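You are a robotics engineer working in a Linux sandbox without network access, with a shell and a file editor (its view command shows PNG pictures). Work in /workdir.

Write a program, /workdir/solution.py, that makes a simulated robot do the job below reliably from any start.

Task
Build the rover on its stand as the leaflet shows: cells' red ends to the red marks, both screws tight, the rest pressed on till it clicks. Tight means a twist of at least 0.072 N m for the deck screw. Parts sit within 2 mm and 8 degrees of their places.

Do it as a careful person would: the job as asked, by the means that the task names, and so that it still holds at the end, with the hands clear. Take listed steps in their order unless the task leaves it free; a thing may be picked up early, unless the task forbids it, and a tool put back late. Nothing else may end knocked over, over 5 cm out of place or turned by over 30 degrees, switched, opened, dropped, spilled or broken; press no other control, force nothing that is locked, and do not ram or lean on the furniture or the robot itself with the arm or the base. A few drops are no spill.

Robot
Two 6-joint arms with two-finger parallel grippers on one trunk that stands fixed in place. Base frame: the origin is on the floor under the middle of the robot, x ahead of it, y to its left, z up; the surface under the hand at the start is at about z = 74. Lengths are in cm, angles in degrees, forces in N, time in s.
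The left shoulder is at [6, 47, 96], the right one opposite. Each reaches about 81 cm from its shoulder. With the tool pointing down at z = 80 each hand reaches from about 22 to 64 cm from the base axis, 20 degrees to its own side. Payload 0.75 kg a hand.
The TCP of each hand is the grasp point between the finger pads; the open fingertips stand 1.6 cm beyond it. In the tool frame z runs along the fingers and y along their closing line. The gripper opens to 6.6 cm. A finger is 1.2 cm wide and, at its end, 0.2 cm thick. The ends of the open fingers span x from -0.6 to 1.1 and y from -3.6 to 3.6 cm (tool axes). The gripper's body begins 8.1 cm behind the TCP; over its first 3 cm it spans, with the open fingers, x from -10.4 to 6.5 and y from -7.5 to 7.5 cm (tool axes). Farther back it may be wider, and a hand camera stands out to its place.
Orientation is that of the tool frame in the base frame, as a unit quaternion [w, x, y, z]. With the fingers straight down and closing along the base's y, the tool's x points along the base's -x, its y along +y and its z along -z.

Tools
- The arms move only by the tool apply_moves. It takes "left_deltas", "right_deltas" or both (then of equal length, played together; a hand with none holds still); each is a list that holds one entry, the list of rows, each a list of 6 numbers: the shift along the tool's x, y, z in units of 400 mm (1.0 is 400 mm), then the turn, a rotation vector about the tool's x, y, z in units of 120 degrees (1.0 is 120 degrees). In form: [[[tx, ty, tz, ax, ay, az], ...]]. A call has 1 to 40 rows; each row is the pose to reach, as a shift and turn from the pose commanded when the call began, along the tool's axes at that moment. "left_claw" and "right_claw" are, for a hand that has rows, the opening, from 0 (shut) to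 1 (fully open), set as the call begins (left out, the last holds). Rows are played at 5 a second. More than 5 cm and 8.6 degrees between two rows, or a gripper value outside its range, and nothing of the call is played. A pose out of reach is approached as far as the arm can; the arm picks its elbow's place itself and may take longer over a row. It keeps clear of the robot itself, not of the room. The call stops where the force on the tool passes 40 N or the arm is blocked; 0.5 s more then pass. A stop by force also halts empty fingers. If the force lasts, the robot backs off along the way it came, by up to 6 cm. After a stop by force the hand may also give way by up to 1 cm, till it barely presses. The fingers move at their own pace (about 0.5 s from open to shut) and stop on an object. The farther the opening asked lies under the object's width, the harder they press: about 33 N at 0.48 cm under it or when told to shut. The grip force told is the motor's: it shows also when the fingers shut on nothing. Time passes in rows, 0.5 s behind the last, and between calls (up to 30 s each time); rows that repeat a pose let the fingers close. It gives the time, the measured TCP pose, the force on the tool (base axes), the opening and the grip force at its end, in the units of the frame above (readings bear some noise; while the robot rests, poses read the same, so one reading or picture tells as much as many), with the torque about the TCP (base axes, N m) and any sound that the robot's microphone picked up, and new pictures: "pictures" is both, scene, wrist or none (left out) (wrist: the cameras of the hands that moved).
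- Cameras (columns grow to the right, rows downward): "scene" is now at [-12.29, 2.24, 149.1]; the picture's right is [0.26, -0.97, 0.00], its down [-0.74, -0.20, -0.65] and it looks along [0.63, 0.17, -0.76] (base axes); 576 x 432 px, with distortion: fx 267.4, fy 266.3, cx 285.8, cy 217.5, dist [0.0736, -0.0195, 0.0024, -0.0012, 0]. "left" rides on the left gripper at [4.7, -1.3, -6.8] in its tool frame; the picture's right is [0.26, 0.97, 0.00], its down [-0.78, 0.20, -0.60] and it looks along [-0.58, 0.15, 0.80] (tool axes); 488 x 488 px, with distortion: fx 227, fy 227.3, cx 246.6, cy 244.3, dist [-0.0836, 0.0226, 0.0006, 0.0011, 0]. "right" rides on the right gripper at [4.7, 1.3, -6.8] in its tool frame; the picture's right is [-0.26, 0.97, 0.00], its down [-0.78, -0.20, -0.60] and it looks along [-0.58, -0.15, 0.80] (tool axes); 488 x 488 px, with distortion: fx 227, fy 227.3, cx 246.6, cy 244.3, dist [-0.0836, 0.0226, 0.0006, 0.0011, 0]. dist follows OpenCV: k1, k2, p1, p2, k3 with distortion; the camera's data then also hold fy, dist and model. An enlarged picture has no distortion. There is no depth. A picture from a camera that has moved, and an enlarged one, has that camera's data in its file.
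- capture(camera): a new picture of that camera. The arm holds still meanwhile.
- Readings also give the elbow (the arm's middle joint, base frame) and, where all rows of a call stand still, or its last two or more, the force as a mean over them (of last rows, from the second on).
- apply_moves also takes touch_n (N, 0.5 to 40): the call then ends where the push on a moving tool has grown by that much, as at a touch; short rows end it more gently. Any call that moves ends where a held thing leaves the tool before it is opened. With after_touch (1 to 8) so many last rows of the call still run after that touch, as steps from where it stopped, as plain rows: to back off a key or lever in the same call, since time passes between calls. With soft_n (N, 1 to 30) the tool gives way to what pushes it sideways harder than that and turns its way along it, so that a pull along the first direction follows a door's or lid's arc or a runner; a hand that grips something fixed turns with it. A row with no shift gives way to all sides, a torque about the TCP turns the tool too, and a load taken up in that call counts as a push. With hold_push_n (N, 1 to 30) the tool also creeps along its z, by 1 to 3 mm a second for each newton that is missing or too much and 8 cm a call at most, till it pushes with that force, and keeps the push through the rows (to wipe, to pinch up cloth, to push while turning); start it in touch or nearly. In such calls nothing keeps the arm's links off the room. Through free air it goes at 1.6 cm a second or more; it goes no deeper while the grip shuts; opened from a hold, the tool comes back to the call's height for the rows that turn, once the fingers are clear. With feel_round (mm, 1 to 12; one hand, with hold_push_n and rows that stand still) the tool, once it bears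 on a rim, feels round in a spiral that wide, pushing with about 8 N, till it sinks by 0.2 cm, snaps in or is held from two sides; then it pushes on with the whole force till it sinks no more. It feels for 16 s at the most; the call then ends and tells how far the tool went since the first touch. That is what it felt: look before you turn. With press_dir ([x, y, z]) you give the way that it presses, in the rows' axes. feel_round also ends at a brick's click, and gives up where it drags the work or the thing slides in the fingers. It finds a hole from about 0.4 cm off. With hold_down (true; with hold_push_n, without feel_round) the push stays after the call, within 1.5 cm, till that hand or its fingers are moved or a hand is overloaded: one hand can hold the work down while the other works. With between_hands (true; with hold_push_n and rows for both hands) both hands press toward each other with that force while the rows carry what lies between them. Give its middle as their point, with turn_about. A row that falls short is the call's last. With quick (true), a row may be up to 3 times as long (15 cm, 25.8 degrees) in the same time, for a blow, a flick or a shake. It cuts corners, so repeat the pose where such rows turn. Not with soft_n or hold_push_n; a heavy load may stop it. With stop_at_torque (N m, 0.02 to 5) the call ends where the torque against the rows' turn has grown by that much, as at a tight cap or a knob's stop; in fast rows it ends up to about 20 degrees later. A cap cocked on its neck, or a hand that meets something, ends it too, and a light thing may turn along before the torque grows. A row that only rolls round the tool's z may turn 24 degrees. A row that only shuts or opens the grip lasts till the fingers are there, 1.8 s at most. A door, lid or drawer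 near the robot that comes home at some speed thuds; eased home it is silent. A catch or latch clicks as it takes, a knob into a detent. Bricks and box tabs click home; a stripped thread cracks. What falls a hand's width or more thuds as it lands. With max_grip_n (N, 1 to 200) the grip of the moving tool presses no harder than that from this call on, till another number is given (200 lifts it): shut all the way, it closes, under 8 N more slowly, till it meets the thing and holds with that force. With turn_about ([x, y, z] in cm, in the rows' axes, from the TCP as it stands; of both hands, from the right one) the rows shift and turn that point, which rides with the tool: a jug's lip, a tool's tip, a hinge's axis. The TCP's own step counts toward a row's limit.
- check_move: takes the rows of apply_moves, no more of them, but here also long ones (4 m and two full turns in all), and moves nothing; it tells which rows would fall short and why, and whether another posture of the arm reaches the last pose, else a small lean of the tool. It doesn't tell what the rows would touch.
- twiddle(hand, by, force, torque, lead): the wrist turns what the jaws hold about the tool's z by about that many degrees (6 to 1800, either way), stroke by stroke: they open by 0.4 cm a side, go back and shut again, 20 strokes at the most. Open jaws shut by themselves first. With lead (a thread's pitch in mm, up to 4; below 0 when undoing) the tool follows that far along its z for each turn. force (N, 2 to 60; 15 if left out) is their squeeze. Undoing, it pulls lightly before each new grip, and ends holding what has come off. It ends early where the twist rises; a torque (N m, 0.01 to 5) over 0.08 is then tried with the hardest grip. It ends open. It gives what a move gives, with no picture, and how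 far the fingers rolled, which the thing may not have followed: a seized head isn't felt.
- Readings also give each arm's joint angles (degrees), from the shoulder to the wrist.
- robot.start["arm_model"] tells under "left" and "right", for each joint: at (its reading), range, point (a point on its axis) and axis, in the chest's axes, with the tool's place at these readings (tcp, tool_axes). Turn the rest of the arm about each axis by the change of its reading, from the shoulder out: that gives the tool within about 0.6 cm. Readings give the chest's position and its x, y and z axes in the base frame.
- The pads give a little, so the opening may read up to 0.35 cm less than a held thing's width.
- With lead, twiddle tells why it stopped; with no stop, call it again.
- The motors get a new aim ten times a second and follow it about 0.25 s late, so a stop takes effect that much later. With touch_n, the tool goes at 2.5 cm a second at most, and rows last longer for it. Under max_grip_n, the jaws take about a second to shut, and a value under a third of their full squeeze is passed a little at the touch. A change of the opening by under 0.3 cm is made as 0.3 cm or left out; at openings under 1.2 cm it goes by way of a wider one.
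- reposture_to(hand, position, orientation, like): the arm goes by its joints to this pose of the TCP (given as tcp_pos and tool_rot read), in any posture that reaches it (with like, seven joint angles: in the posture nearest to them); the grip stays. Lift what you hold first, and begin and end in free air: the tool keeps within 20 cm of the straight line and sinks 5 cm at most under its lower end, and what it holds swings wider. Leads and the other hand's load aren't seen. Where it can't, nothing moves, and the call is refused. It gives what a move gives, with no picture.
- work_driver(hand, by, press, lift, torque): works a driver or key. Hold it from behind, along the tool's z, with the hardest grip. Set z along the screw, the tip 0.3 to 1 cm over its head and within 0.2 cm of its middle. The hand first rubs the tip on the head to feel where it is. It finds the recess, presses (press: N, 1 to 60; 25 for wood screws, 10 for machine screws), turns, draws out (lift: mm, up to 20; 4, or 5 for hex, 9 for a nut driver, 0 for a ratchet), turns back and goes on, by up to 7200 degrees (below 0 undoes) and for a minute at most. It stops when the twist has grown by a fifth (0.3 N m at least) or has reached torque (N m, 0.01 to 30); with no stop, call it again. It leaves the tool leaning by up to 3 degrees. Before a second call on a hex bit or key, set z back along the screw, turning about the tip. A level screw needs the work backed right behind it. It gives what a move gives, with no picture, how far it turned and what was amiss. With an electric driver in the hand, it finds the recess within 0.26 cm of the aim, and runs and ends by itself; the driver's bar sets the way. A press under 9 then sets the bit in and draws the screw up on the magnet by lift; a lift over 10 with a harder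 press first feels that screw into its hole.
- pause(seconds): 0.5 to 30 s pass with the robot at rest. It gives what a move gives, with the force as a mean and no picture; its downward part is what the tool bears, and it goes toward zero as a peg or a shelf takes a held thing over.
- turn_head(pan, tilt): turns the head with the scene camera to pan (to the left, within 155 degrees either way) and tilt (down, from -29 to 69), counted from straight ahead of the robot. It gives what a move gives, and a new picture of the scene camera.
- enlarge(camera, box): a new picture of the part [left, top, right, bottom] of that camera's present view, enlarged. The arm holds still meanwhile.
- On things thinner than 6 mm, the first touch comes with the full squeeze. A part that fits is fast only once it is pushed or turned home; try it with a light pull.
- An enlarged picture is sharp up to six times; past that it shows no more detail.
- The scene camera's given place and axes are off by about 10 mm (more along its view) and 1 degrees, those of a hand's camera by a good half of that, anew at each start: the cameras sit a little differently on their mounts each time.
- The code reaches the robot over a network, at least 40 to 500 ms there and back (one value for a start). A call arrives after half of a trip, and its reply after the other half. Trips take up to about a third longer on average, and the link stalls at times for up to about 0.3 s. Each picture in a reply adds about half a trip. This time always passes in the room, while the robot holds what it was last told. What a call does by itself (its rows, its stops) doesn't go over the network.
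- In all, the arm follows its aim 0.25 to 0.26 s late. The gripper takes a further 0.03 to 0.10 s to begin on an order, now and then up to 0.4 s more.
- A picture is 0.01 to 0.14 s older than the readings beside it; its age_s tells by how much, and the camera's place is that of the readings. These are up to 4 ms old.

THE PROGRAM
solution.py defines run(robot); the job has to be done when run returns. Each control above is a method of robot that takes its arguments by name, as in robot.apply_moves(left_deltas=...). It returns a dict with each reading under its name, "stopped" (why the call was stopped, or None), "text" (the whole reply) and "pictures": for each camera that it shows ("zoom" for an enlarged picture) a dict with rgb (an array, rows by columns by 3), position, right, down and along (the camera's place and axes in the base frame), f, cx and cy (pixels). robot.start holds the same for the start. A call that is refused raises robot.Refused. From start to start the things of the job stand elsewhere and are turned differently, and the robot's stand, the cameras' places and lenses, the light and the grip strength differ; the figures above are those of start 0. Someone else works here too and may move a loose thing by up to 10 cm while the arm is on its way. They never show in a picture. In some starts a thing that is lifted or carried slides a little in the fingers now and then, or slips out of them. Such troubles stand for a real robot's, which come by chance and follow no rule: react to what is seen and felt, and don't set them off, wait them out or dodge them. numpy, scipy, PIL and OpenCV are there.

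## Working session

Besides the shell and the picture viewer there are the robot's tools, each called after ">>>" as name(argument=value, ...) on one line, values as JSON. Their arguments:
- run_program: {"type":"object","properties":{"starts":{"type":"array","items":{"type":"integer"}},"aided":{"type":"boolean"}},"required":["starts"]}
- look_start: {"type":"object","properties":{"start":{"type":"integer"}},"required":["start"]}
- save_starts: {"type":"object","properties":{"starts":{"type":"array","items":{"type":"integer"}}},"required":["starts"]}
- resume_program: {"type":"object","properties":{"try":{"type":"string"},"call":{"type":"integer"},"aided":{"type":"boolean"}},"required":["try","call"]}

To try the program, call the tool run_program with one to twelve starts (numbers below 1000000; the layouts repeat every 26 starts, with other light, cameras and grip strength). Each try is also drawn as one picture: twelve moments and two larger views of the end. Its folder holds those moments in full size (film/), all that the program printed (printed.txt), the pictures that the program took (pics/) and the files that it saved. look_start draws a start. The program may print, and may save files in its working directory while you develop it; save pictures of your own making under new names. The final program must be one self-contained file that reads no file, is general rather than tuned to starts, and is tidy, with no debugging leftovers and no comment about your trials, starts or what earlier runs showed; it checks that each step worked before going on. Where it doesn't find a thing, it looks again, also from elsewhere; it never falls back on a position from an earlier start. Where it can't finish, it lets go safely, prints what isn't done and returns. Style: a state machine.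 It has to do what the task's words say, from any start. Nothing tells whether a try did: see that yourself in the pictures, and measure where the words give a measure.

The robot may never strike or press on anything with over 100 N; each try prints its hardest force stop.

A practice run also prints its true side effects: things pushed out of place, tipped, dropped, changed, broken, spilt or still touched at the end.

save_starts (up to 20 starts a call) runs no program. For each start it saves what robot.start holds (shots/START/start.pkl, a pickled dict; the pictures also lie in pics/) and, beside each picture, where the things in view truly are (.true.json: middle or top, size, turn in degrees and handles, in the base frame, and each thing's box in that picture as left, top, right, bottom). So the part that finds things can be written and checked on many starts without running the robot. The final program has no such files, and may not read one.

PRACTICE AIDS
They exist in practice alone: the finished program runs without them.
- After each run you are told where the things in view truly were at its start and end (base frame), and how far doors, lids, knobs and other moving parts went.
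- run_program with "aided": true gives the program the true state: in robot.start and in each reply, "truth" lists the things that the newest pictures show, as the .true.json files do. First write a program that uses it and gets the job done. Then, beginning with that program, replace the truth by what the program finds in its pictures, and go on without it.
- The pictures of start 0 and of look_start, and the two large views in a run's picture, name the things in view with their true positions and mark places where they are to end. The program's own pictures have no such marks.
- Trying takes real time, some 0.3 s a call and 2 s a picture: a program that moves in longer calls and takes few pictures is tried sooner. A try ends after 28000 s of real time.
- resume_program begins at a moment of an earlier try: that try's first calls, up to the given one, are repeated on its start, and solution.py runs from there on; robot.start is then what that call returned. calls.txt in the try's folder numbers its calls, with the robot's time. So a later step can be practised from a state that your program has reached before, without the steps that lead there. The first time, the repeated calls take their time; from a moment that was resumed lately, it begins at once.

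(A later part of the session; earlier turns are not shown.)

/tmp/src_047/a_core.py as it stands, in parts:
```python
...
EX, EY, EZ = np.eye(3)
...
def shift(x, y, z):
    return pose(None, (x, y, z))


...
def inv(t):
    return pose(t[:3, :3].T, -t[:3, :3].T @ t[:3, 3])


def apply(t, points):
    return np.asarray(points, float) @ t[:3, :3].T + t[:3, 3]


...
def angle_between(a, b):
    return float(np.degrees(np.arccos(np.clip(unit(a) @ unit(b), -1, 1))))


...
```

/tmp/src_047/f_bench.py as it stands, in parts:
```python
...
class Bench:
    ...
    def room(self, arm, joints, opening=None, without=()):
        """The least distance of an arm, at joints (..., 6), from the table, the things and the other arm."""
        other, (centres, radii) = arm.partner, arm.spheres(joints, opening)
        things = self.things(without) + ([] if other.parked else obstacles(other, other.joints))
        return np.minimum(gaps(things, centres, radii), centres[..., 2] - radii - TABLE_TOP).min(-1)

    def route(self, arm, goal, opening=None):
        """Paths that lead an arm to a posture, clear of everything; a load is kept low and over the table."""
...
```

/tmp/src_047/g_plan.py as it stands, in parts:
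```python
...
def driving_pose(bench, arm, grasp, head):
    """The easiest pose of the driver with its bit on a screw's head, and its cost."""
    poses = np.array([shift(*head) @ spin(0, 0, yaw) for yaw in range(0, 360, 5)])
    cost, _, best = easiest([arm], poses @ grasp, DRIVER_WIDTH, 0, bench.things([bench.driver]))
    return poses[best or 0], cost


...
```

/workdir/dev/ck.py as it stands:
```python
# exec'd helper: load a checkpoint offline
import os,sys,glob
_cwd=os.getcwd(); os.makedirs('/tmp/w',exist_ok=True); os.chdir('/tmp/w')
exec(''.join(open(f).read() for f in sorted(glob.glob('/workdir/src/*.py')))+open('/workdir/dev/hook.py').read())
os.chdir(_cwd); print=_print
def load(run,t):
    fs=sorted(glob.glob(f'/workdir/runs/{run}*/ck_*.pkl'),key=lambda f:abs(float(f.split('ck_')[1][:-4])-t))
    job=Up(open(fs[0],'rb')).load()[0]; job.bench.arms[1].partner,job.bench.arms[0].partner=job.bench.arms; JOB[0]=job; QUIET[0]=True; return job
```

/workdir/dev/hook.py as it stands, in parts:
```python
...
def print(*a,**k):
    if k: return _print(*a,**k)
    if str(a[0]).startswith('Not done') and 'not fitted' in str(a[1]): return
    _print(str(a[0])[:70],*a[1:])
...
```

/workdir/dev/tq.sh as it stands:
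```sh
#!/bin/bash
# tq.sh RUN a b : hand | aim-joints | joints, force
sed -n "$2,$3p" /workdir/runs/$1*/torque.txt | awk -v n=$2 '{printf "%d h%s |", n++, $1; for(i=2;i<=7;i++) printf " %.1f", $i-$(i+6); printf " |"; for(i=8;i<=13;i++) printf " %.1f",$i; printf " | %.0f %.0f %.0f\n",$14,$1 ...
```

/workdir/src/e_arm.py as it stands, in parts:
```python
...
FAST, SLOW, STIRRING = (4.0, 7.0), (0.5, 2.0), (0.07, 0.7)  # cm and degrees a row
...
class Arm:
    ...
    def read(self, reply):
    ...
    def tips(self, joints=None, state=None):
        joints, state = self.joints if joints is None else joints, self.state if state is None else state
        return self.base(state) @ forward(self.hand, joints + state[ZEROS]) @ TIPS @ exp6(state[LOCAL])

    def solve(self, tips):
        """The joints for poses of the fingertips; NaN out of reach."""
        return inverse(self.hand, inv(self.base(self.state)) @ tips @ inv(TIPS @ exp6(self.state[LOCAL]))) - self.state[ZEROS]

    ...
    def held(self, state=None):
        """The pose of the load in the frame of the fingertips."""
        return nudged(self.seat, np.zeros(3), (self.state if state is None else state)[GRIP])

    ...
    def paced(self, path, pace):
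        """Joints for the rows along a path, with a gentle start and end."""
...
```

```bash
cd /workdir; sed -n '/^pick t1109/,/^check t1348/p' runs/047_start4/notes.txt | grep -v "^choose\|^recover" | cut -c1-110; dev/tq.sh 047_start4 1 2000 | awk '$2=="h0"' | awk '{f=sqrt($(NF-2)^2+$(NF-1)^2+$NF^2); if(f>27) printf "%s:%.0f ", $1,f}'; echo; for k in 5 6 7; do dev/tq.sh 047_start$k 1 2000 | awk '{f=sqrt($(NF-2)^2+$(NF-1)^2+$NF^2); if(f>30) printf "%s%s:%.0f ", $1,$2,f}'; echo; done
```

```text
pick t1109 w596 screw right cost 7.8 direct True screw tilt 11>70 w0.9 at [ 36. -19.  74.]
   #150 screw 0.77 sh1.00 [ 0.34 -0.11 -0.18  1.46  0.32  1.  ] n1 r0.8 0.1s
   #151 screw 0.77 sh1.00 [-0.05 -0.03 -0.12  0.55  2.2  -0.54] n1 r0.8 0.2s
  touch -0.06
   #152 screw 0.88 sh1.00 [-0.03  0.   -0.12  0.44  1.6  -0.38] n1 r0.5 0.1s
  off [-0.09 -0.09  0.09]
carry t1141 w607 screw
   #153 screw 0.85 sh0.86 [-0.21  0.02 -0.72 -3.97  6.81 -0.59] n7 r0.9 0.4s
   #154 screw 0.47 sh0.87 [-0.05  0.34 -0.47 -0.23  3.24 -0.17] n7 r0.9 0.5s
   #155 screw 0.47 sh1.00 [-0.62 -0.03 -0.51  2.41  0.11  0.53] n25 r0.9 1.7s
   #156 screw 0.32 sh0.69 [ -0.64  -0.08   1.56  -1.1  -18.42  -2.69] n7 r2.6 1.0s
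   #157 screw 0.32 sh0.71 [ -0.63  -0.1    1.56  -0.03 -17.63  -2.57] n25 r2.6 1.7s
watch t1150 w619 screw
   #158 built 0.50 sh0.40 [-0.08  0.01 -0.02  0.13 -0.03  0.5 ] n7 r0.8 0.4s
   #159 built 0.50 sh0.40 [-0.08  0.02 -0.02  0.18 -0.01  0.63] n25 r0.8 1.1s
   #160 built 0.50 sh0.40 [-0.08  0.02 -0.03  0.18  0.01  0.62] n9 r0.8 0.6s
   #161 built 0.51 sh0.39 [-0.08  0.02 -0.02  0.17 -0.01  0.6 ] n45 r2.4 1.0s
   #162 built 0.48 sh0.95 [-0.03 -0.06 -0.01  0.06 -0.14  0.23] n7 r0.8 0.4s
   #163 built 0.49 sh0.95 [-0.03 -0.07 -0.01  0.05 -0.13  0.22] n25 r0.8 1.0s
   #164 built 0.49 sh0.95 [-0.04 -0.06 -0.01  0.08 -0.13  0.27] n9 r0.8 0.7s
   #165 built 0.49 sh0.95 [-0.04 -0.06 -0.01  0.08 -0.13  0.27] n45 r2.4 0.9s
  !! Trouble("the rover can't be made out")
carry t1166 w631 screw
   #166 screw 0.66 sh0.87 [ 0.06  0.24 -0.93 -1.07 -0.87 -0.41] n7 r0.9 0.6s
   #167 screw 0.66 sh0.89 [ 0.12  0.28 -0.96  2.46 -7.6  -0.6 ] n25 r0.9 1.4s
   #168 screw 0.36 sh0.81 [ 0.47  0.56  0.51  1.31 -2.74  0.23] n7 r0.9 0.5s
   #169 screw 0.36 sh0.78 [ 0.42  0.39  0.47  3.05 -8.56  0.04] n25 r0.9 1.6s
   #170 screw 0.38 sh0.87 [ -0.01   0.     2.72   0.22 -14.81  -2.97] n7 r2.9 0.6s
   #171 screw 0.38 sh0.87 [ -0.01   0.     2.72   0.22 -14.81  -2.97] n25 r2.9 1.7s
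watch t1171 w642 screw
   #172 built 0.58 sh0.35 [-0.1   0.01 -0.04  0.09 -0.02  0.24] n7 r0.9 0.4s
   #173 built 0.58 sh0.35 [-0.1   0.01 -0.04  0.09 -0.02  0.23] n25 r0.9 0.9s
   #174 screw 0.47 sh1.00 [ 0.58  0.29  0.11  2.03 -3.9  -0.27] n7 r0.9 0.6s
   #175 screw 0.49 sh1.00 [  0.39   0.32   0.07   9.38 -11.31   1.38] n25 r0.9 1.6s
   #176 screw 0.25 sh0.57 [ 0.32  0.36  2.11 -9.24 17.55 -1.74] n7 r2.9 0.6s
   #177 screw 0.31 sh0.90 [  0.38   0.19   3.04  11.92 -12.57   4.91] n25 r2.9 1.5s
   #178 built 0.82 sh0.72 [-0.01  0.05  0.03  0.04  0.07  0.18] n7 r0.8 0.4s
   #179 built 0.86 sh0.14 [-0.    0.02  0.02 -0.06  0.1   0.15] n7 r0.6 0.3s
   #180 screw 0.67 sh0.61 [-0.82 -0.78  0.47 -0.31  3.05 -4.17] n7 r2.9 0.6s
   #181 screw 0.70 sh0.61 [-0.83 -0.79  0.46 -0.11  3.04  3.28] n25 r2.9 1.7s
  watch 1 [ 0.39 -0.44  0.76 -2.52 -1.88  0.3 ] [-0.63  0.59  0.5 ]
   #182 built 0.70 sh0.86 [-0.02  0.04 -0.02  0.13  0.13 -0.13] n7 r0.8 0.3s
   #183 built 0.75 sh0.41 [-0.03  0.04 -0.    0.11  0.15 -0.19] n7 r0.6 0.3s
   #184 screw 0.77 sh0.15 [ 0.06  0.16  0.24  2.93 -2.3   3.74] n7 r1.1 0.5s
   #185 screw 0.78 sh0.16 [ 0.06  0.17  0.24  2.43 -2.25 -0.46] n25 r1.1 0.9s
  watch 2 [-0.13  0.15  0.12  0.65 -0.22  0.37] [-0.6  -0.59  0.54]
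insert t1209 w670 screw
   #186 built 0.58 sh0.95 [ 0.06 -0.01  0.02  0.1  -0.12  0.22] n7 r0.7 0.3s
   #187 built 0.57 sh0.95 [ 0.06 -0.01  0.02  0.08 -0.11  0.21] n25 r0.7 1.0s
  hold 15 [ 0.  -0.2  4. ] 0
   #188 built 0.83 sh0.91 [ 0.03 -0.09  0.01  0.12 -0.04 -0.11] n7 r0.8 0.3s
   #189 built 0.43 sh0.39 [-0.02  0.03 -0.04 -0.03  0.05  0.  ] n7 r0.7 0.5s
   #190 built 0.43 sh0.39 [-0.02  0.03 -0.04 -0.02  0.05  0.01] n25 r0.7 1.2s
   #191 built 0.43 sh0.39 [-0.02  0.03 -0.04 -0.02  0.05 -0.07] n9 r0.8 0.7s
   #192 built 0.43 sh0.39 [-0.02  0.03 -0.04 -0.01  0.06 -0.08] n45 r2.4 1.2s
   #193 built 0.53 sh0.93 [ 0.    0.13  0.17  0.3  -0.13  0.06] n7 r0.7 0.4s
   #194 built 0.53 sh0.93 [ 0.    0.13  0.17  0.3  -0.12  0.05] n25 r0.7 1.1s
   #195 built 0.53 sh0.93 [ 0.    0.13  0.17  0.3  -0.12  0.04] n9 r0.8 0.4s
   #196 built 0.53 sh0.93 [ 0.    0.13  0.17  0.29 -0.11  0.05] n45 r2.4 0.6s
  !! Trouble("the rover can't be made out")
set_down t1248 w705 screw
   #197 screw 0.60 sh1.00 [ -0.07  -0.95  -0.93   6.11   3.36 165.38] n2 r1.5 0.3s
   #198 screw 0.89 sh1.00 [ -0.03  -0.38   0.    -0.67   0.18 169.76] n25 r1.5 0.7s
CK call 537
pick t1264 w719 screw right cost 6.7 direct True screw tilt 41>40 w0.9 at [ 34. -15.  74.]
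   #199 screw 0.79 sh1.00 [ 0.2  -0.08 -0.05 -2.   -0.25  0.22] n1 r0.8 0.1s
   #200 screw 0.78 sh1.00 [-0.05 -0.01 -0.11 -1.98  0.39 -0.06] n1 r0.8 0.1s
  touch 0.02
   #201 screw 0.57 sh1.00 [-0.04  0.13 -1.07  4.49 -0.21 -3.71] n1 r0.5 0.2s
  off [-0.08 -0.13  0.05]
carry t1297 w732 screw
   #202 screw 0.91 sh0.88 [-0.03  0.25 -0.09 -2.43  0.23  0.53] n7 r0.9 0.5s
   #203 screw 0.85 sh0.88 [ 0.01  0.01 -0.02  0.9  -1.22 -1.1 ] n7 r0.9 0.4s
insert t1306 w738 screw
   #204 built 0.75 sh0.96 [-0.02  0.02  0.05  0.04 -0.13 -0.04] n7 r0.9 0.4s
  hold 14 [-3.97 -0.74  0.32] 40
   #205 built 0.86 sh0.81 [-0.01  0.08  0.04  0.03 -0.07  0.16] n7 r0.7 0.2s
   #206 built 0.73 sh0.19 [ 0.02 -0.   -0.05  0.08  0.13 -0.2 ] n7 r0.7 0.5s
 R aim [0 0 0]: m [-11  -2 125] 0.3 F [-4 -4  0]  #206
 R 0.35: m [2 2 9] 0.4 F [-4 -7  2]  #206
 R 0: m [-14   3  17] 0.1 F [0 0 3]  #206
check t1348 w771 screw
526:29 548:31 
371h0:34 575h0:31 
433h0:31 552h1:30 
```

```bash
cd /workdir; cat > dev/t44.py <<'E'
exec(open('/workdir/dev/ck.py').read())
j=load('047_start4',1696); b=j.bench; arm=j.arm; head=apply(j.slack_screws[0].pose,.41*EZ)
goal,cost=driving_pose(b,arm,inv(arm.held()),head); print(cost,arm.joints)
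q=arm.solve(shift(0,0,1.3)@goal@inv(arm.held())); print(q)
paths=b.route(arm,q,arm.opening); rows=np.vstack([arm.paced(p,FAST) for p in paths]); print([len(p) for p in paths])
for k,r in enumerate(rows): print(k+1,r.round(),apply(inv(b.rover),(arm.tips(r)@arm.held())[:3,3]),b.room(arm,r).round(2), round(angle_between((arm.tips(r)@arm.held())[:3,2],EZ)))
E
python3 dev/t44.py; grep -n "" runs/047_start4/torque.txt | awk '{print}' | wc -l;  sed -n '728,738p' runs/047_start4/calls.txt
```

```text
0.4625050092384682 [50.24 47.58 58.01 81.8  35.51 89.7 ]
[  55.99   55.67   43.21  -57.94   23.21 -111.62]
[85]
1 [50. 48. 57. 80. 36. 89.] [-1.89 -5.38  6.76] 1.96 4
2 [50. 48. 56. 76. 36. 86.] [-1.47 -3.65  6.86] 2.07 10
3 [50. 48. 55. 71. 36. 83.] [-1.1  -1.94  7.13] 2.36 17
4 [50. 48. 53. 67. 36. 81.] [-0.82 -0.27  7.57] 2.8 23
5 [50. 49. 52. 63. 37. 78.] [-0.61  1.33  8.15] 3.0 30
6 [50. 49. 50. 59. 37. 75.] [-0.48  2.86  8.88] 3.0 36
7 [50. 49. 49. 56. 38. 71.] [-0.45  4.28  9.73] 3.0 42
8 [50. 50. 47. 52. 38. 68.] [-0.5   5.59 10.69] 3.0 49
9 [50. 50. 46. 48. 39. 65.] [-0.64  6.77 11.74] 3.0 55
10 [51. 51. 44. 45. 40. 61.] [-0.88  7.82 12.86] 3.0 61
11 [51. 51. 43. 42. 40. 57.] [-1.2   8.71 14.02] 3.0 67
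12 [51. 51. 42. 39. 41. 53.] [-1.6   9.45 15.22] 3.0 73
13 [51. 52. 40. 36. 42. 49.] [-2.08 10.03 16.43] 3.0 78
14 [51. 52. 39. 33. 42. 45.] [-2.63 10.44 17.63] 3.0 84
15 [51. 53. 37. 30. 43. 40.] [-3.24 10.7  18.79] 3.0 89
16 [52. 53. 36. 27. 44. 36.] [-3.9  10.79 19.9 ] 3.0 94
17 [52. 54. 35. 25. 44. 31.] [-4.6  10.73 20.93] 3.0 99
18 [52. 54. 34. 22. 45. 27.] [-5.33 10.52 21.88] 3.0 103
19 [52. 55. 33. 20. 45. 22.] [-6.08 10.17 22.72] 3.0 107
20 [53. 55. 32. 18. 46. 17.] [-6.84  9.69 23.45] 3.0 110
21 [53. 55. 31. 15. 46. 12.] [-7.59  9.1  24.04] 3.0 113
22 [53. 56. 30. 13. 46.  7.] [-8.32  8.4  24.49] 3.0 115
23 [53. 56. 30. 11. 46.  2.] [-9.02  7.63 24.8 ] 3.0 117
24 [53. 56. 29.  9. 46. -3.] [-9.67  6.79 24.95] 3.0 118
25 [54. 56. 29.  6. 46. -8.] [-10.27   5.9   24.94] 3.0 118
26 [ 54.  57.  29.   4.  46. -13.] [-10.8    4.98  24.77] 3.0 117
27 [ 54.  57.  29.   2.  45. -19.] [-11.26   4.05  24.46] 3.0 115
28 [ 54.  57.  29.   0.  45. -24.] [-11.63   3.13  23.99] 3.0 113
29 [ 55.  57.  29.  -2.  44. -29.] [-11.9    2.24  23.38] 3.0 110
30 [ 55.  57.  29.  -4.  43. -34.] [-12.08   1.39  22.64] 3.0 106
31 [ 55.  57.  30.  -6.  43. -39.] [-12.14   0.61  21.78] 3.0 103
32 [ 55.  57.  30.  -8.  42. -44.] [-12.1   -0.08  20.82] 3.0 98
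33 [ 55.  56.  31. -11.  41. -49.] [-11.95  -0.69  19.76] 3.0 93
34 [ 56.  56.  32. -13.  40. -54.] [-11.68  -1.17  18.64] 3.0 88
35 [ 56.  56.  32. -15.  39. -59.] [-11.31  -1.54  17.46] 3.0 83
36 [ 56.  56.  33. -18.  38. -64.] [-10.82  -1.78  16.24] 3.0 78
37 [ 56.  56.  34. -20.  36. -69.] [-10.23  -1.88  15.02] 3.0 72
38 [ 56.  56.  35. -23.  35. -73.] [-9.54 -1.83 13.8 ] 3.0 66
39 [ 56.  56.  36. -25.  34. -78.] [-8.76 -1.63 12.61] 3.0 60
40 [ 56.  56.  37. -28.  33. -82.] [-7.9  -1.29 11.47] 3.0 54
41 [ 56.  56.  38. -31.  32. -86.] [-6.97 -0.8  10.39] 3.0 48
42 [ 56.  55.  38. -34.  30. -90.] [-5.98 -0.16  9.41] 3.0 42
43 [ 56.  55.  39. -37.  29. -94.] [-4.94  0.6   8.52] 3.0 36
44 [ 56.  55.  40. -40.  28. -98.] [-3.86  1.49  7.76] 3.0 29
45 [  56.   55.   41.  -44.   27. -101.] [-2.75  2.49  7.14] 2.31 23
46 [  56.   55.   41.  -48.   26. -104.] [-1.64  3.6   6.66] 1.86 16
47 [  56.   56.   42.  -52.   25. -107.] [-0.53  4.79  6.35] 1.53 10
48 [  56.   56.   43.  -56.   24. -110.] [0.56 6.05 6.19] 1.31 3
49 [  56.   56.   43.  -57.   23. -111.] [0.94 6.5  6.18] 1.29 1
50 [  56.   56.   43.  -58.   23. -112.] [1.1  6.7  6.18] 1.29 0
1366
728 1690.3 s apply_moves
729 1695.6 s apply_moves
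730 1695.9 s enlarge
731 1696.5 s enlarge
732 1702.9 s apply_moves
733 1706.7 s apply_moves
734 1707.7 s reposture_to
735 1708.7 s reposture_to
736 1709.1 s enlarge
737 1709.7 s enlarge
738 1714.4 s apply_moves
```

```bash
cd /workdir && wc -l src/* && cat src/h_job.py
```

```text
   178 src/a_core.py
   157 src/b_geom.py
   212 src/c_shapes.py
   408 src/d_vision.py
   297 src/e_arm.py
   403 src/f_bench.py
   508 src/g_plan.py
   730 src/h_job.py
  2893 total


# ---------------------------------------------------------------- the job

MEDIUM, CREEP = (1.2, 4.0), (0.3, 2.0)
PUSHES, MOST_FORCE = (8, 13, 16, 20, 24, 27), 35  # N
DRIVING_PUSHES = (4, 8, 12, 12, 12, 12, 15, 15, 15)
STIRS = (0.07, 0.13, 0.19)  # cm
PATIENCE = 10  # failures in a row


class Search:
    """Where, across its way, a fit may really be; every try that catches makes its surroundings less likely."""

    PLACES = np.array(list(itertools.product(np.linspace(-0.4, 0.4, 41), repeat=2)))

    def __init__(self, way, scale=1.0):
        self.across, self.scale = normals(way), scale
        self.chances = (1 + (self.PLACES ** 2).sum(1) / 0.16 ** 2) ** -2

    def best(self):
        return self.scale * self.PLACES[ndimage.gaussian_filter(self.chances.reshape(41, 41), 3).argmax()] @ self.across

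    def missed(self, offset):
        self.chances *= 1 - 0.6 * np.exp(-((self.PLACES - self.across @ offset / self.scale) ** 2).sum(1) / 0.16 ** 2)


class Job:
    """A state machine: each state is a method that does one step, checks it, and gives the next state."""

    def __init__(self, robot):
        self.robot, self.bench, self.todo = robot, Bench(robot), list(SEATS)
        self.arm, self.plan, self.failures, self.shunned = self.bench.arms[0], None, 0, []
        self.last_seen, self.sought, self.undone, self.grip_width = {}, [], [], 0
        self.slack_screws, self.mirages, self.placed = [], [], None
        self.watches, self.rounds, self.retries = 0, 0, 0

    def run(self, state=None):
        state = state or self.survey
        while state:
            try:
                state = state()
            except (Trouble, self.robot.Refused) as trouble:
                print(f"{state.__name__}: {trouble}")
                self.failures += 1
                state = self.recover if self.failures < PATIENCE + 3 else None
        self.undone += ["a screw is not tight"] * len(self.slack_screws)
        for line in self.undone + [f"the {seat.kind} is not fitted" for seat in self.todo]:
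            print("Not done:", line)

    def use(self, arm):
        """Makes an arm the one at work; the other is parked."""
        self.bench.park(arm.partner)
        self.arm = arm
        return arm

    def face(self, point, distances):
        """Brings the nearer hand's camera to bear on a point. Gives the arm, or None if neither can do that."""
        bench = self.bench
        for arm in sorted(bench.arms, key=lambda arm: norm(SHOULDER[arm.hand] - point) + 15 * arm.parked):
            if len(bench.viewpoints(arm, point, distances)):
                bench.go_and_face(self.use(arm), point, distances)
                return arm
        return None

    def lose(self, part):
        self.last_seen[part.kind] = part.centre
        self.bench.loose = [other for other in self.bench.loose if other is not part]

    def survey(self):
        bench = self.bench
        for arm in bench.arms:
            bench.park(arm)
        self.robot.turn_head(pan=0, tilt=52)
        view = bench.overview()
        bench.find_station(view)
        bench.survey(view)
        return self.calibrate

    def calibrate(self):
        """Each arm learns its errors from views of its fingers and of the chassis, then checks the parts on its side."""
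        bench = self.bench
        for arm in bench.arms:
            self.use(arm)
            for opening in (FULL_OPENING, 3.5, 2.0):
                arm.set_opening(opening)
                bench.see_fingers(arm)
            arm.set_opening(FULL_OPENING)
            middle = bench.rover[:3, 3]
            bench.go_and_face(arm, middle, (14, 18))
            postures, visited = bench.viewpoints(arm, middle, (9, 13)), []
            for _ in range(10):
                if bench.see_rover(arm):
                    visited.append(arm.joints)
                if len(visited) == 6:
                    break
                apart = np.linalg.norm(postures[:, None] - np.array(visited + [arm.joints]), axis=2).min(1)
                best = (np.minimum(apart, 80) - 0.2 * np.linalg.norm(postures - arm.joints, axis=1)).argmax()
                bench.go(arm, postures[best])
                postures = np.delete(postures, best, 0)
            if len(visited) < 3:
                raise Trouble(f"the {arm.hand} hand's camera does not show the chassis")
            self.inspect([part for part in bench.loose if (part.centre[1] > 0) == (arm.hand == "left")], arm)
        bench.fixtures[:3], bench.calibrated = bench.body(), True
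        return self.choose

    def inspect(self, parts, arm=None):
        """Takes a close look at parts, and strikes off those that aren't there."""
        bench, distances = self.bench, (10, 14, 18)
        while parts := [part for part in parts if not part.inspected and part in bench.loose]:
            part = min(parts, key=lambda part: norm(part.centre - self.arm.tips()[:3, 3]))
            if arm and len(bench.viewpoints(arm, part.centre, distances)):
                bench.go_and_face(arm, part.centre, distances)
            elif arm or not self.face(part.centre, distances):
                self.lose(part)
                continue
            for other in parts:
                x, y, z = apply(inv(self.arm.eye()), other.centre)
                if other is part or (np.hypot(x, y) < 0.7 * z and z < 24):
                    bench.see_part(self.arm, other, 2.5)
            if not part.inspected:
                self.lose(part)

    def later_obstacles(self, part):
        """What will be on the bench when a part's turn comes."""
        bench, kinds = self.bench, [seat.kind for seat in self.todo]
        earlier = self.todo[:kinds.index(part.kind) + kinds.count(part.kind) - 1]
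        gone = [other for other in bench.loose if other.kind in kinds[:kinds.index(part.kind)]]
        return bench.things(gone) + [Thing(seat.kind, bench.rover @ seat.pose) for seat in earlier]

    def choose(self):
        """Decides what comes next: to find a missing part, to shift one that will be hard to get at, or to fit one."""
        if self.arm.load is self.bench.driver:
            return self.drive if self.slack_screws and self.failures not in (4, PATIENCE - 2) else self.return_driver
        self.rounds += 1
        if not self.todo or self.failures >= PATIENCE or self.rounds > 4 * PATIENCE:
            return self.finish
        if self.placed:
            return self.check
        bench, seat = self.bench, self.todo[0]
        if self.slack_screws and seat.kind != "screw" and self.failures < PATIENCE - 2:
            return self.take_driver
        self.inspect(bench.loose)
        for kind in (other.kind for other in self.todo):
            if bench.missing(kind) > 0 and (kind == seat.kind or kind not in self.sought):
                self.sought.append(kind)
                return self.hunt
        for part in bench.loose:
            if not part.vetted and part.shifts < 2 and part.kind in (other.kind for other in self.todo):
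                cost = pick_cost(bench, part, self.later_obstacles(part))
                if cost > AWKWARD:
                    self.plan = shift_plan(bench, part)
                    if self.plan.cost + 2 < cost:
                        return self.pick
                part.vetted = True
        parts = [part for part in bench.loose if part.kind == seat.kind]
        parts = [part for part in parts if part.perched] or parts
        try:
            self.plan = best_plan(bench, parts, seat, self.shunned)
        except Trouble:
            self.mirages += [parts[0].centre] * (self.failures % 3 > 0)
            self.lose(parts[0])
            raise
        return self.pick

    def hunt(self):
        """Looks for a missing part: where it was last, then from the head, then all over the table with the hands."""
        bench, kind = self.bench, self.sought[-1]

        def confirmed(candidates):
            for part in candidates:
                if any(norm(part.centre - place) < 1.5 for place in self.mirages):
                    continue
                bench.loose.append(part)
                self.inspect([part])
                if part in bench.loose:
                    return True
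            return False

        def scan(place):
            arm = self.face(place, (14, 18))
            if not arm:
                return False
            view = arm.camera.look(arm.eye(), place[None], 11)
            return (confirmed(bench.candidates(view, kind, 2, RESTS[kind], 0.55, arm.fingers()))
                    or confirmed(bench.perched_candidates(view, kind, arm.fingers())))

        def from_the_head():
            for arm in bench.arms:
                bench.park(arm)
            return confirmed(bench.candidates(bench.overview(), kind, 3, RESTS[kind], 0.5))

        last = self.last_seen.get(kind, apply(bench.rover, 10 * EY)) * [1, 1, 0] + (TABLE_TOP + 2) * EZ
        grid = np.array(list(itertools.product(range(26, 72, 14), range(-63, 64, 14), [TABLE_TOP + 1])), float)
        grid = sorted(grid[bench.inside(grid) > -8], key=lambda place: norm(place - last))
        if scan(last) or from_the_head() or any(map(scan, grid)):
            self.sought = [other for other in self.sought if other != kind]
        elif kind == self.todo[0].kind:
            self.mirages = []
            raise Trouble(f"the {kind} is nowhere to be seen")
        return self.choose

    def touch_table(self, tips):
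        """Lowers the fingertips from near a pose onto the table, and learns their height from that."""
        arm = self.arm
        down = shift(0, 0, -over_table(tips, arm.opening)) @ tips
        arm.slide(shift(0, 0, -0.15) @ down, CREEP, free=False)
        arm.push(down, 0 * EZ, -3 * EZ, np.zeros(3), 2)
        note('  touch', over_table(arm.tips(), arm.opening).round(2))
        arm.touches(lambda state: arm.tips(None, state), np.zeros(3), -EZ, over_table(arm.tips(), arm.opening))

    def pick(self):
        bench, plan, arm, part = self.bench, self.plan, self.use(self.plan.arm), self.plan.part
        tips = part.pose @ plan.pick
        self.shunned.append(plan.grasp)
        bench.go(arm, arm.solve(backed(tips, way_in(tips))), plan.opening)
        part.inspected = False
        for share in (0.35, 0):
            if not bench.see_part(arm, part, 0.8) and not part.inspected:
                raise Trouble(f"the {part.kind} is not where it was")
            tips = part.pose @ plan.pick
            arm.slide(backed(tips, share * way_in(tips)), MEDIUM if share else SLOW)
        if norm((tips - arm.tips())[:3, 3]) > 0.9:
            raise Trouble(f"the hand can't get at the {part.kind}")
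        arm.settle(tips, (0.1, 1))
        for _ in range(3 if (part.kind == "screw" or not plan.width) and over_table(tips, arm.opening) < 0.4 else 0):
            self.touch_table(tips)
            bench.see_part(arm, part, 0.5)
            tips = part.pose @ plan.pick
            note('  off', (tips - arm.tips())[:3, 3])
            if abs((tips - arm.tips())[:2, 3] @ unit(tips[:2, 0])) < 0.15:
                break
            arm.slide(shift(0, 0, 0.4) @ arm.tips())
            arm.settle(shift(0, 0, 0.15) @ tips)
        part.inspected = False
        arm.grip()
        if not (-0.4 < arm.opening - plan.width < 0.15 if plan.width else arm.opening > 0.15):
            raise Trouble(f"the grip on the {part.kind} is {arm.opening} cm wide, which doesn't fit")
        self.shunned.pop()
        arm.carry(part, shift(*(inv(arm.tips()) @ tips)[:3, 3] * [1, 0, 1]) @ inv(plan.grasp))
        self.grip_width, self.retries = arm.opening, 1
        bench.loose.remove(part)
        arm.slide(shift(0, 0, 2.5) @ arm.tips(), (0.8, 3))
        return self.carry if plan.width else self.set_down

    def sees_load(self):
        """Finds how the part sits in the fingers, where it may have slid. False if that doesn't show."""
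        return any(self.bench.see_load(self.arm, doubts) for doubts in (GRIP_DOUBTS, SLID_DOUBTS))

    def see_load(self):
        if not self.sees_load():
            raise Trouble(f"the {self.arm.load.kind} can't be made out in the fingers")

    def carry(self):
        """Brings the part over its goal; if the way it is held doesn't allow for that goal, another is planned."""
        bench, arm, seat = self.bench, self.arm, self.todo[0]

        def lead_in():
            return bench.rover[:3, :3] @ seat.way * (seat.stroke + 1.5) if self.plan.direct else -2.5 * EZ

        self.sees_load()
        self.watches = 0
        for _ in range(3):
            tips = self.plan.goal @ inv(arm.held())
            if hand_costs(arm, tips, arm.opening + RELEASE_SLACK, bench.things(), lead_in(), HELD_GIVE, RELEASE_SLACK) == np.inf:
                self.shunned.append(self.plan.grasp)
                self.plan = best_plan(bench, [arm.load], seat, self.shunned)
            if not self.plan.direct:
                return self.set_down
            before = arm.held()
            bench.go(arm, arm.solve(backed(self.plan.goal @ inv(before), lead_in())))
            if not self.sees_load():
                return self.watch
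            if path_lengths(np.array([before, arm.held()]), 0.3, 4)[0] < 1:
                return self.insert
        raise Trouble(f"the {seat.kind} does not stay put in the fingers")

    def release(self, slack):
        """Opens the fingers a little and draws the hand back."""
        arm = self.arm
        arm.relax()
        if arm.shut and arm.opening > 0.2:
            arm.set_opening(arm.opening + slack + 0.1)
        arm.carry(None)
        tips = arm.tips()
        arm.slide(backed(tips, way_in(tips)), MEDIUM)

    def set_down(self):
        """Puts the part down on the table."""
        bench, arm, part, plan = self.bench, self.arm, self.arm.load, self.plan
        bench.go(arm, arm.solve(shift(0, 0, 2.5) @ plan.goal @ inv(arm.held())))
        if plan.width:
            self.sees_load()
        arm.slide(shift(0, 0, -0.05) @ plan.goal @ inv(arm.held()), free=False)
        part.pose = laid(part.kind, arm.tips() @ arm.held())
        part.perched, part.vetted, part.shifts = False, bool(plan.width), part.shifts + (not plan.width)
        bench.loose.append(part)
        self.release(PICK_SLACK)
        bench.see_part(arm, part, 1.5)
        return self.choose

    def look_at_rover(self, arm, points):
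        """Finds the rover anew, which may have slid on its stand, in a close view of some points. Gives the view."""
        bench, view = self.bench, arm.camera.look(arm.eye(), points, 2.5)
        arm.shaken(bench.rover[:3, 3])
        if not bench.see_rover(arm, view) and not bench.see_rover(arm):
            raise Trouble("the rover can't be made out")
        view.eye = arm.eye()
        return view

    def land(self, arm, tips, way):
        """Sets shut fingertips on the rover, from a little way off."""
< truncated lines 323-446 >
...    if arm.heard.rfind("snap") > arm.heard.rfind("pop"):
            return self.advance
        return self.mend if "pop" in arm.heard and "snap" not in arm.heard else self.check

    def watch_load(self, points):
        """Has the other hand's camera look at some points of the load from two sides. Gives from how many it saw them."""
        bench, arm, helper, middle = self.bench, self.arm, self.arm.partner, points.mean(0)
        self.lift_off()
        postures = bench.viewpoints(helper, middle, (5, 8, 11), (20, 40, 55, 70))
        sights, seen_from = unit((helper.tips(postures) @ helper.mount)[:, :3, 3] - middle), []
        in_the_way = gaps(obstacles(arm, arm.joints)[:1] + bench.fitted, middle + np.arange(2, 14.0)[:, None, None] * sights)
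        costs = 3 * abs(sights[:, 2] - 0.5) + 2 * ramp(0.3 - in_the_way).sum(0) + 0.3 * bench.random.random(len(postures))
        for _ in range(min(4, len(postures))):
            alike = sum(abs(unit(sights[:, :2]) @ side) for side in seen_from)
            best = (costs + 2 * alike + np.linalg.norm(postures - helper.joints, axis=1) / 300).argmin()
            costs += np.exp(-np.linalg.norm(sights - sights[best], axis=1) / 0.2)
            bench.go(helper, postures[best])
            view = helper.camera.look(helper.eye(), points, 3)
            helper.shaken(bench.rover[:3, 3])
            if bench.see_rover(helper) and bench.see_rover(helper, view):
                view.eye = helper.eye()
                before = arm.tips() @ arm.held()
                seen_from += [unit(sights[best, :2])] if bench.watch_load(arm, view) else []
                note('  watch', len(seen_from), (step_to(before, arm.tips() @ arm.held(), apply(inv(before), middle)).reshape(2, 3) @ bench.rover[:3, :3]).ravel(), sights[best] @ bench.rover[:3, :3])
            if len(seen_from) == 2:
                break
        return len(seen_from)

    def watch(self):
        """Finds with the other hand's camera where the part really is: its own sees poorly how far off it is."""
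        bench, arm, seat, goal = self.bench, self.arm, self.todo[0], self.plan.goal
        self.watches += 1
        arm.slide(backed(goal @ inv(arm.held()), bench.rover[:3, :3] @ seat.way * (seat.stroke + 0.6)))
        self.look_at_rover(arm, apply(goal, arm.load.shape.hull))
        seen = self.sees_load()
        arm.carry(arm.load, arm.held(), WATCH_DOUBTS if seen else np.maximum(WATCH_DOUBTS, SLID_DOUBTS))
        if not self.watch_load(apply(arm.tips() @ arm.held(), arm.load.shape.hull)) and not seen:
            raise Trouble(f"the {seat.kind} can't be made out in the fingers")
        self.ease_off()
        return self.insert

    def shows_in_place(self, part):
        """Whether the camera of the hand at work shows a part at the next seat."""
        bench, goal = self.bench, self.bench.rover @ self.todo[0].pose
        view = self.look_at_rover(self.arm, apply(goal, part.shape.hull))
        fit = locate(view, part.shape, [goal], 0.7, (0.15, 0.15, 0.15, 3, 3, 3),
                     bench.hiding(self.arm) + drawn(bench.things([part])))
        note('  check', fit and (round(fit.score, 2), log6(inv(goal) @ fit.pose)))
        if not fit or fit.score < 0.45:
            return False
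        moved_by = np.linalg.norm(apply(fit.pose, part.shape.hull) - apply(goal, part.shape.hull), axis=1)
        return moved_by.mean() < 0.3 or path_lengths(np.array([goal, fit.pose]), 0.45, max(8, 14 / part.shape.radius))[0] < 1

    def check(self):
        """Looks whether the part that was put in is in its place; if that doesn't show, looks again from elsewhere."""
        part = self.placed
        if norm(self.arm.tips()[:3, 3] - part.centre) > 11 or not self.shows_in_place(part):
            self.ease_off()
            if not self.face(part.centre, (9, 12)) or not self.shows_in_place(part):
                self.placed, part.inspected = None, False
                raise Trouble(f"the {part.kind} is not in its place")
        return self.poke if self.todo[0].clicks else self.advance

    def press_home(self, seat):
        """Presses on a part that is in its seat with shut fingertips. True if it clicks."""
        bench, way = self.bench, self.bench.rover[:3, :3] @ seat.way
        for spot in seat.pokes:
            self.ease_off()
            spot = apply(bench.rover @ seat.pose, np.array(spot))
            arm, tips = poking_pose(bench, seat, spot)
            if arm:
                bench.go(self.use(arm), arm.solve(backed(tips, 2 * way)), seat.span)
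                if seat.tips_rover:
                    self.steady(tips, spot, seat.burden)
                arm.heard = ""
                self.land(arm, backed(tips, 0.15 * way) if seat.span else tips, way)
                if seat.span:
                    arm.settle(backed(tips, 0.15 * way), (0.045, 0.5))
                    arm.grip()
                self.poking = tips
                self.press(seat, tips, apply(inv(tips), spot))
                arm.relax()
                arm.set_opening(seat.span)
                arm.slide(backed(tips, 2.5 * way), MEDIUM)
                if "snap" in arm.heard:
                    return True
        return False

    def poke(self):
        """Presses the part home; if it won't click, it is taken out and put in anew."""
        seat = self.todo[0]
        if not self.press_home(seat):
            if self.failures < PATIENCE // 2:
                self.shunned.append(self.plan.grasp)
                self.placed.inspected, self.placed = False, None
                raise Trouble(f"the {seat.kind} has not clicked")
            self.undone.append(f"the {seat.kind} has not clicked")
        return self.advance

    def mend(self):
        """Presses the nearest part home again, as something has popped out of its catch."""
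        fitted = [seat for seat in SEATS if seat.clicks and seat not in self.todo]
        seat = min(fitted, key=lambda seat: norm((seat.pose - self.todo[0].pose)[:3, 3]), default=None)
        if seat and not self.press_home(seat):
            self.undone.append(f"the {seat.kind} may have come loose")
        return self.check

    def advance(self):
        seat = self.todo.pop(0)
        self.bench.loose.remove(self.placed)
        self.bench.add_to_rover(Thing(seat.kind, self.bench.rover @ seat.pose))
        self.slack_screws += self.bench.fitted[-1:] if seat.kind == "screw" else []
        self.failures, self.rounds, self.shunned, self.placed = 0, 0, [], None
        self.ease_off()
        return self.choose

    def take_driver(self):
        """Takes the driver out of its holder."""
        bench, driver = self.bench, self.bench.driver
        arm = self.face(driver.centre, (16, 20))
        if not arm or not bench.see_part(arm, driver, 2.5):
            raise Trouble("the driver is not where it was")
        bench.see_part(arm, bench.holder, 1.0)
        arm, grasp = driver_grasp(bench, [screw.pose[:3, 3] for screw in self.slack_screws])
        tips = driver.pose @ grasp
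        bench.go(self.use(arm), arm.solve(backed(tips, 2 * way_in(tips))), FULL_OPENING)
        for share in (1, 0):
            if not bench.see_part(arm, driver, 1.0):
                raise Trouble("the driver is not where it was")
            bench.see_part(arm, bench.holder, 1.0)
            tips = driver.pose @ grasp
            arm.slide(backed(tips, share * way_in(tips)), MEDIUM)
        arm.settle(tips, (0.1, 1))
        arm.set_opening(0)
        if abs(arm.opening - DRIVER_WIDTH) > 0.4:
            raise Trouble(f"the grip on the driver is {arm.opening} cm wide, which doesn't fit")
        arm.carry(driver, inv(grasp))
        arm.weight, self.grip_width = DRIVER_WEIGHT, arm.opening
        bench.fixtures.remove(driver)
        arm.slide(shift(0, 0, DRIVER_LIFT) @ arm.tips(), (0.8, 3))
        return self.choose

    def see_driver(self):
        """Finds how the driver sits in the fingers."""
        self.see_load()
        self.arm.carry(self.arm.load, self.arm.held(), GRIP_DOUBTS)
        self.bench.see_bit(self.arm)

    def draw_bit(self, rise):
        """Draws the bit up out of a screw's head; while it is wedged there, wriggles it under a light pull."""
        arm, start = self.arm, self.arm.tips()
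        arm.relax()
        for radius in 2 * STIRS:
            arm.stir(shift(0, 0, 0.2) @ start, arm.held()[:3, 3], radius * normals(EZ), 8 * radius * EZ, 5 * EZ)
            note('  draw', radius, (arm.tips() - start)[:3, 3], arm.force)
            if (arm.tips() - start)[2, 3] > 0.3:
                break
        arm.slide(shift(0, 0, rise) @ start, free=False)
        note('  drawn', rise, (arm.tips() - start)[:3, 3], arm.force)

    def drive(self):
        """Sets the bit in a screw's head and presses, which starts the driver, till its clutch clicks."""
        bench, arm, screw = self.bench, self.arm, self.slack_screws[0]
        head = apply(screw.pose, 0.41 * EZ)
        self.see_driver()
        goal, cost = driving_pose(bench, arm, inv(arm.held()), head)
        if cost == np.inf:
            self.failures += 1
            return self.return_driver

        def tips(height):
            return shift(*aside + height * EZ) @ goal @ inv(arm.held())

        def height():
            return (arm.tips() @ arm.held())[2, 3] - head[2]

        aside = bench.random.normal(0, 0.04 * self.failures, 3) * [1, 1, 0]
        bench.go(arm, arm.solve(tips(1.3)))
        arm.shaken(bench.rover[:3, 3])
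        bench.see_rover(arm)
        self.see_driver()
        arm.settle(tips(1.0), (0.15, 0.7))
        self.watch_load(np.array([head, head + 3 * EZ]))
        self.steady(tips(-0.9), head, -15 * EZ)
        arm.settle(tips(0.35), (0.05, 0.5))
        arm.heard = ""
        arm.slide(tips(-0.2), CREEP, free=False)
        for before, force in zip((0,) + DRIVING_PUSHES, DRIVING_PUSHES):
            clicked = "click" in arm.heard
            arm.push(tips(np.clip(height(), -1.0, 0)), -before * EZ, -force * EZ, arm.held()[:3, 3])
            report(self, force, goal)
            if clicked:
                break
        tight = "click" in arm.heard and height() < -0.1
        self.draw_bit(1.3 - height())
        self.ease_off()
        if not tight:
            raise Trouble("the driver has not tightened the screw")
        screw.pose = shift(0, 0, -SCREW_RISE) @ screw.pose
        self.slack_screws.pop(0)
        self.failures = 0
        return self.choose

    def return_driver(self):
        """Stands the driver back in its holder."""
        bench, arm, driver, holder = self.bench, self.arm, self.bench.driver, self.bench.holder
        depth = holder.shape.high[2] - IN_HOLDER[2, 3]

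        def look():
            self.see_driver()
            bench.see_part(arm, holder, 1.0)
            goal[:3, 3] = (holder.pose @ IN_HOLDER)[:3, 3]

        goal = driver.pose.copy()
        self.see_driver()
        bench.go(arm, arm.solve(shift(0, 0, depth + 1.5) @ goal @ inv(arm.held())))
        look()
        if next(self.lower(goal, -EZ, depth, look, Search(-EZ, 2.5), 10), None) is None:
            raise Trouble("the driver does not go into its holder")
        arm.weight = 0.0
        self.release(FULL_OPENING)
        bench.fixtures.append(driver)
        if not bench.see_part(arm, driver, 1.0):
            self.undone.append("the driver does not seem to stand in its holder")
        return self.choose

    def recover(self):
        """Gets the arms into a known state, clear of things."""
        bench, arm = self.bench, self.arm
        for some in bench.arms:
            if some is arm or not some.in_step:
                with contextlib.suppress(self.robot.Refused):
                    some.renew_aim()
        if arm.load and arm.opening < max(self.grip_width - 0.6, 0.12):
            arm.load.pose = arm.tips() @ arm.held()
            self.lose(arm.load)
            arm.carry(None)
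        if arm.load and bench.room(arm, arm.joints) < 0.5:
            arm.slide(shift(0, 0, 2) @ arm.tips())
        elif not arm.load and bench.fitted and bench.room(arm, arm.joints) < 1.5:
            self.release(PICK_SLACK)
        self.ease_off()
        if bench.askew is not None and self.failures < PATIENCE:
            return self.reseat
        if arm.load and arm.load is not bench.driver:
            self.retries -= 1
            if self.plan.width and self.retries >= 0 and self.failures < PATIENCE:
                return self.carry
            self.shunned.append(inv(arm.held()))
            self.plan = Shift(bench, arm.load, arm)
            if self.plan.cost < np.inf:
                return self.set_down
            raise Trouble(f"there is no place to put the {arm.load.kind} down")
        return self.choose if bench.calibrated or self.failures >= PATIENCE else self.survey

    def reseat(self):
        """Drags the rover off the fence of its stand, on which it has come to ride."""
        bench, tipped, self.bench.askew = self.bench, self.bench.askew, None
        self.retries += 1
        homes = holding_spots(bench)
        downhill, spots = unit(tipped[:3, 2] * [1, 1, 0]), apply(tipped @ inv(bench.rover), homes)
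        ways = (homes - spots) * [1, 1, 0] + 0.35 * downhill
        if self.arm.load:
            bench.go(self.arm, self.arm.solve(shift(0, 0, 4) @ self.arm.tips()))
        else:
            bench.park(self.arm)
        things = bench.things() + obstacles(self.arm, self.arm.joints) * bool(self.arm.load)
        _, arm, tips, best = pressing_pose([arm for arm in bench.arms if not arm.load], homes,
                                           0.3 * (spots.mean(0) - spots) @ downhill - 3 * np.linalg.norm(ways, axis=1), -EZ, things)
        if not arm:
            raise Trouble("there is no way to set the rover straight")
        tips = shift(*spots[best] - homes[best]) @ tips
        bench.go(arm, arm.solve(backed(tips, -2 * EZ)), 0)
        arm.settle(backed(tips, -0.8 * EZ), (0.1, 1))
        arm.slide(tips, CREEP, free=False)
        arm.push(tips, 0 * EZ, -8 * EZ, np.zeros(3))
        for share in np.linspace(0, 1, int(norm(ways[best]) / 0.3) + 2)[1:]:
            arm.push(shift(*share * ways[best]) @ tips, -8 * EZ, 3 * unit(ways[best]) - 8 * EZ, np.zeros(3))
            note('  drag', (arm.tips() - tips)[:3, 3], ways[best], downhill, apply(inv(bench.rover), tips[:3, 3]), log6(inv(bench.rover) @ tipped))
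        arm.relax()
        arm.slide(shift(0, 0, 2) @ arm.tips(), MEDIUM)
        self.look_at_rover(arm, apply(bench.rover, bench.built.hull))
        return self.recover

    def finish(self):
        """Makes sure that the rover sits straight on its stand, and takes the hands away."""
        bench = self.bench
        if self.failures < PATIENCE and self.face(bench.rover[:3, 3], (16, 20)):
            self.look_at_rover(self.arm, apply(bench.rover, bench.built.hull))
        for arm in self.bench.arms:
            self.bench.park(arm)


def run(robot):
    Job(robot).run()
```

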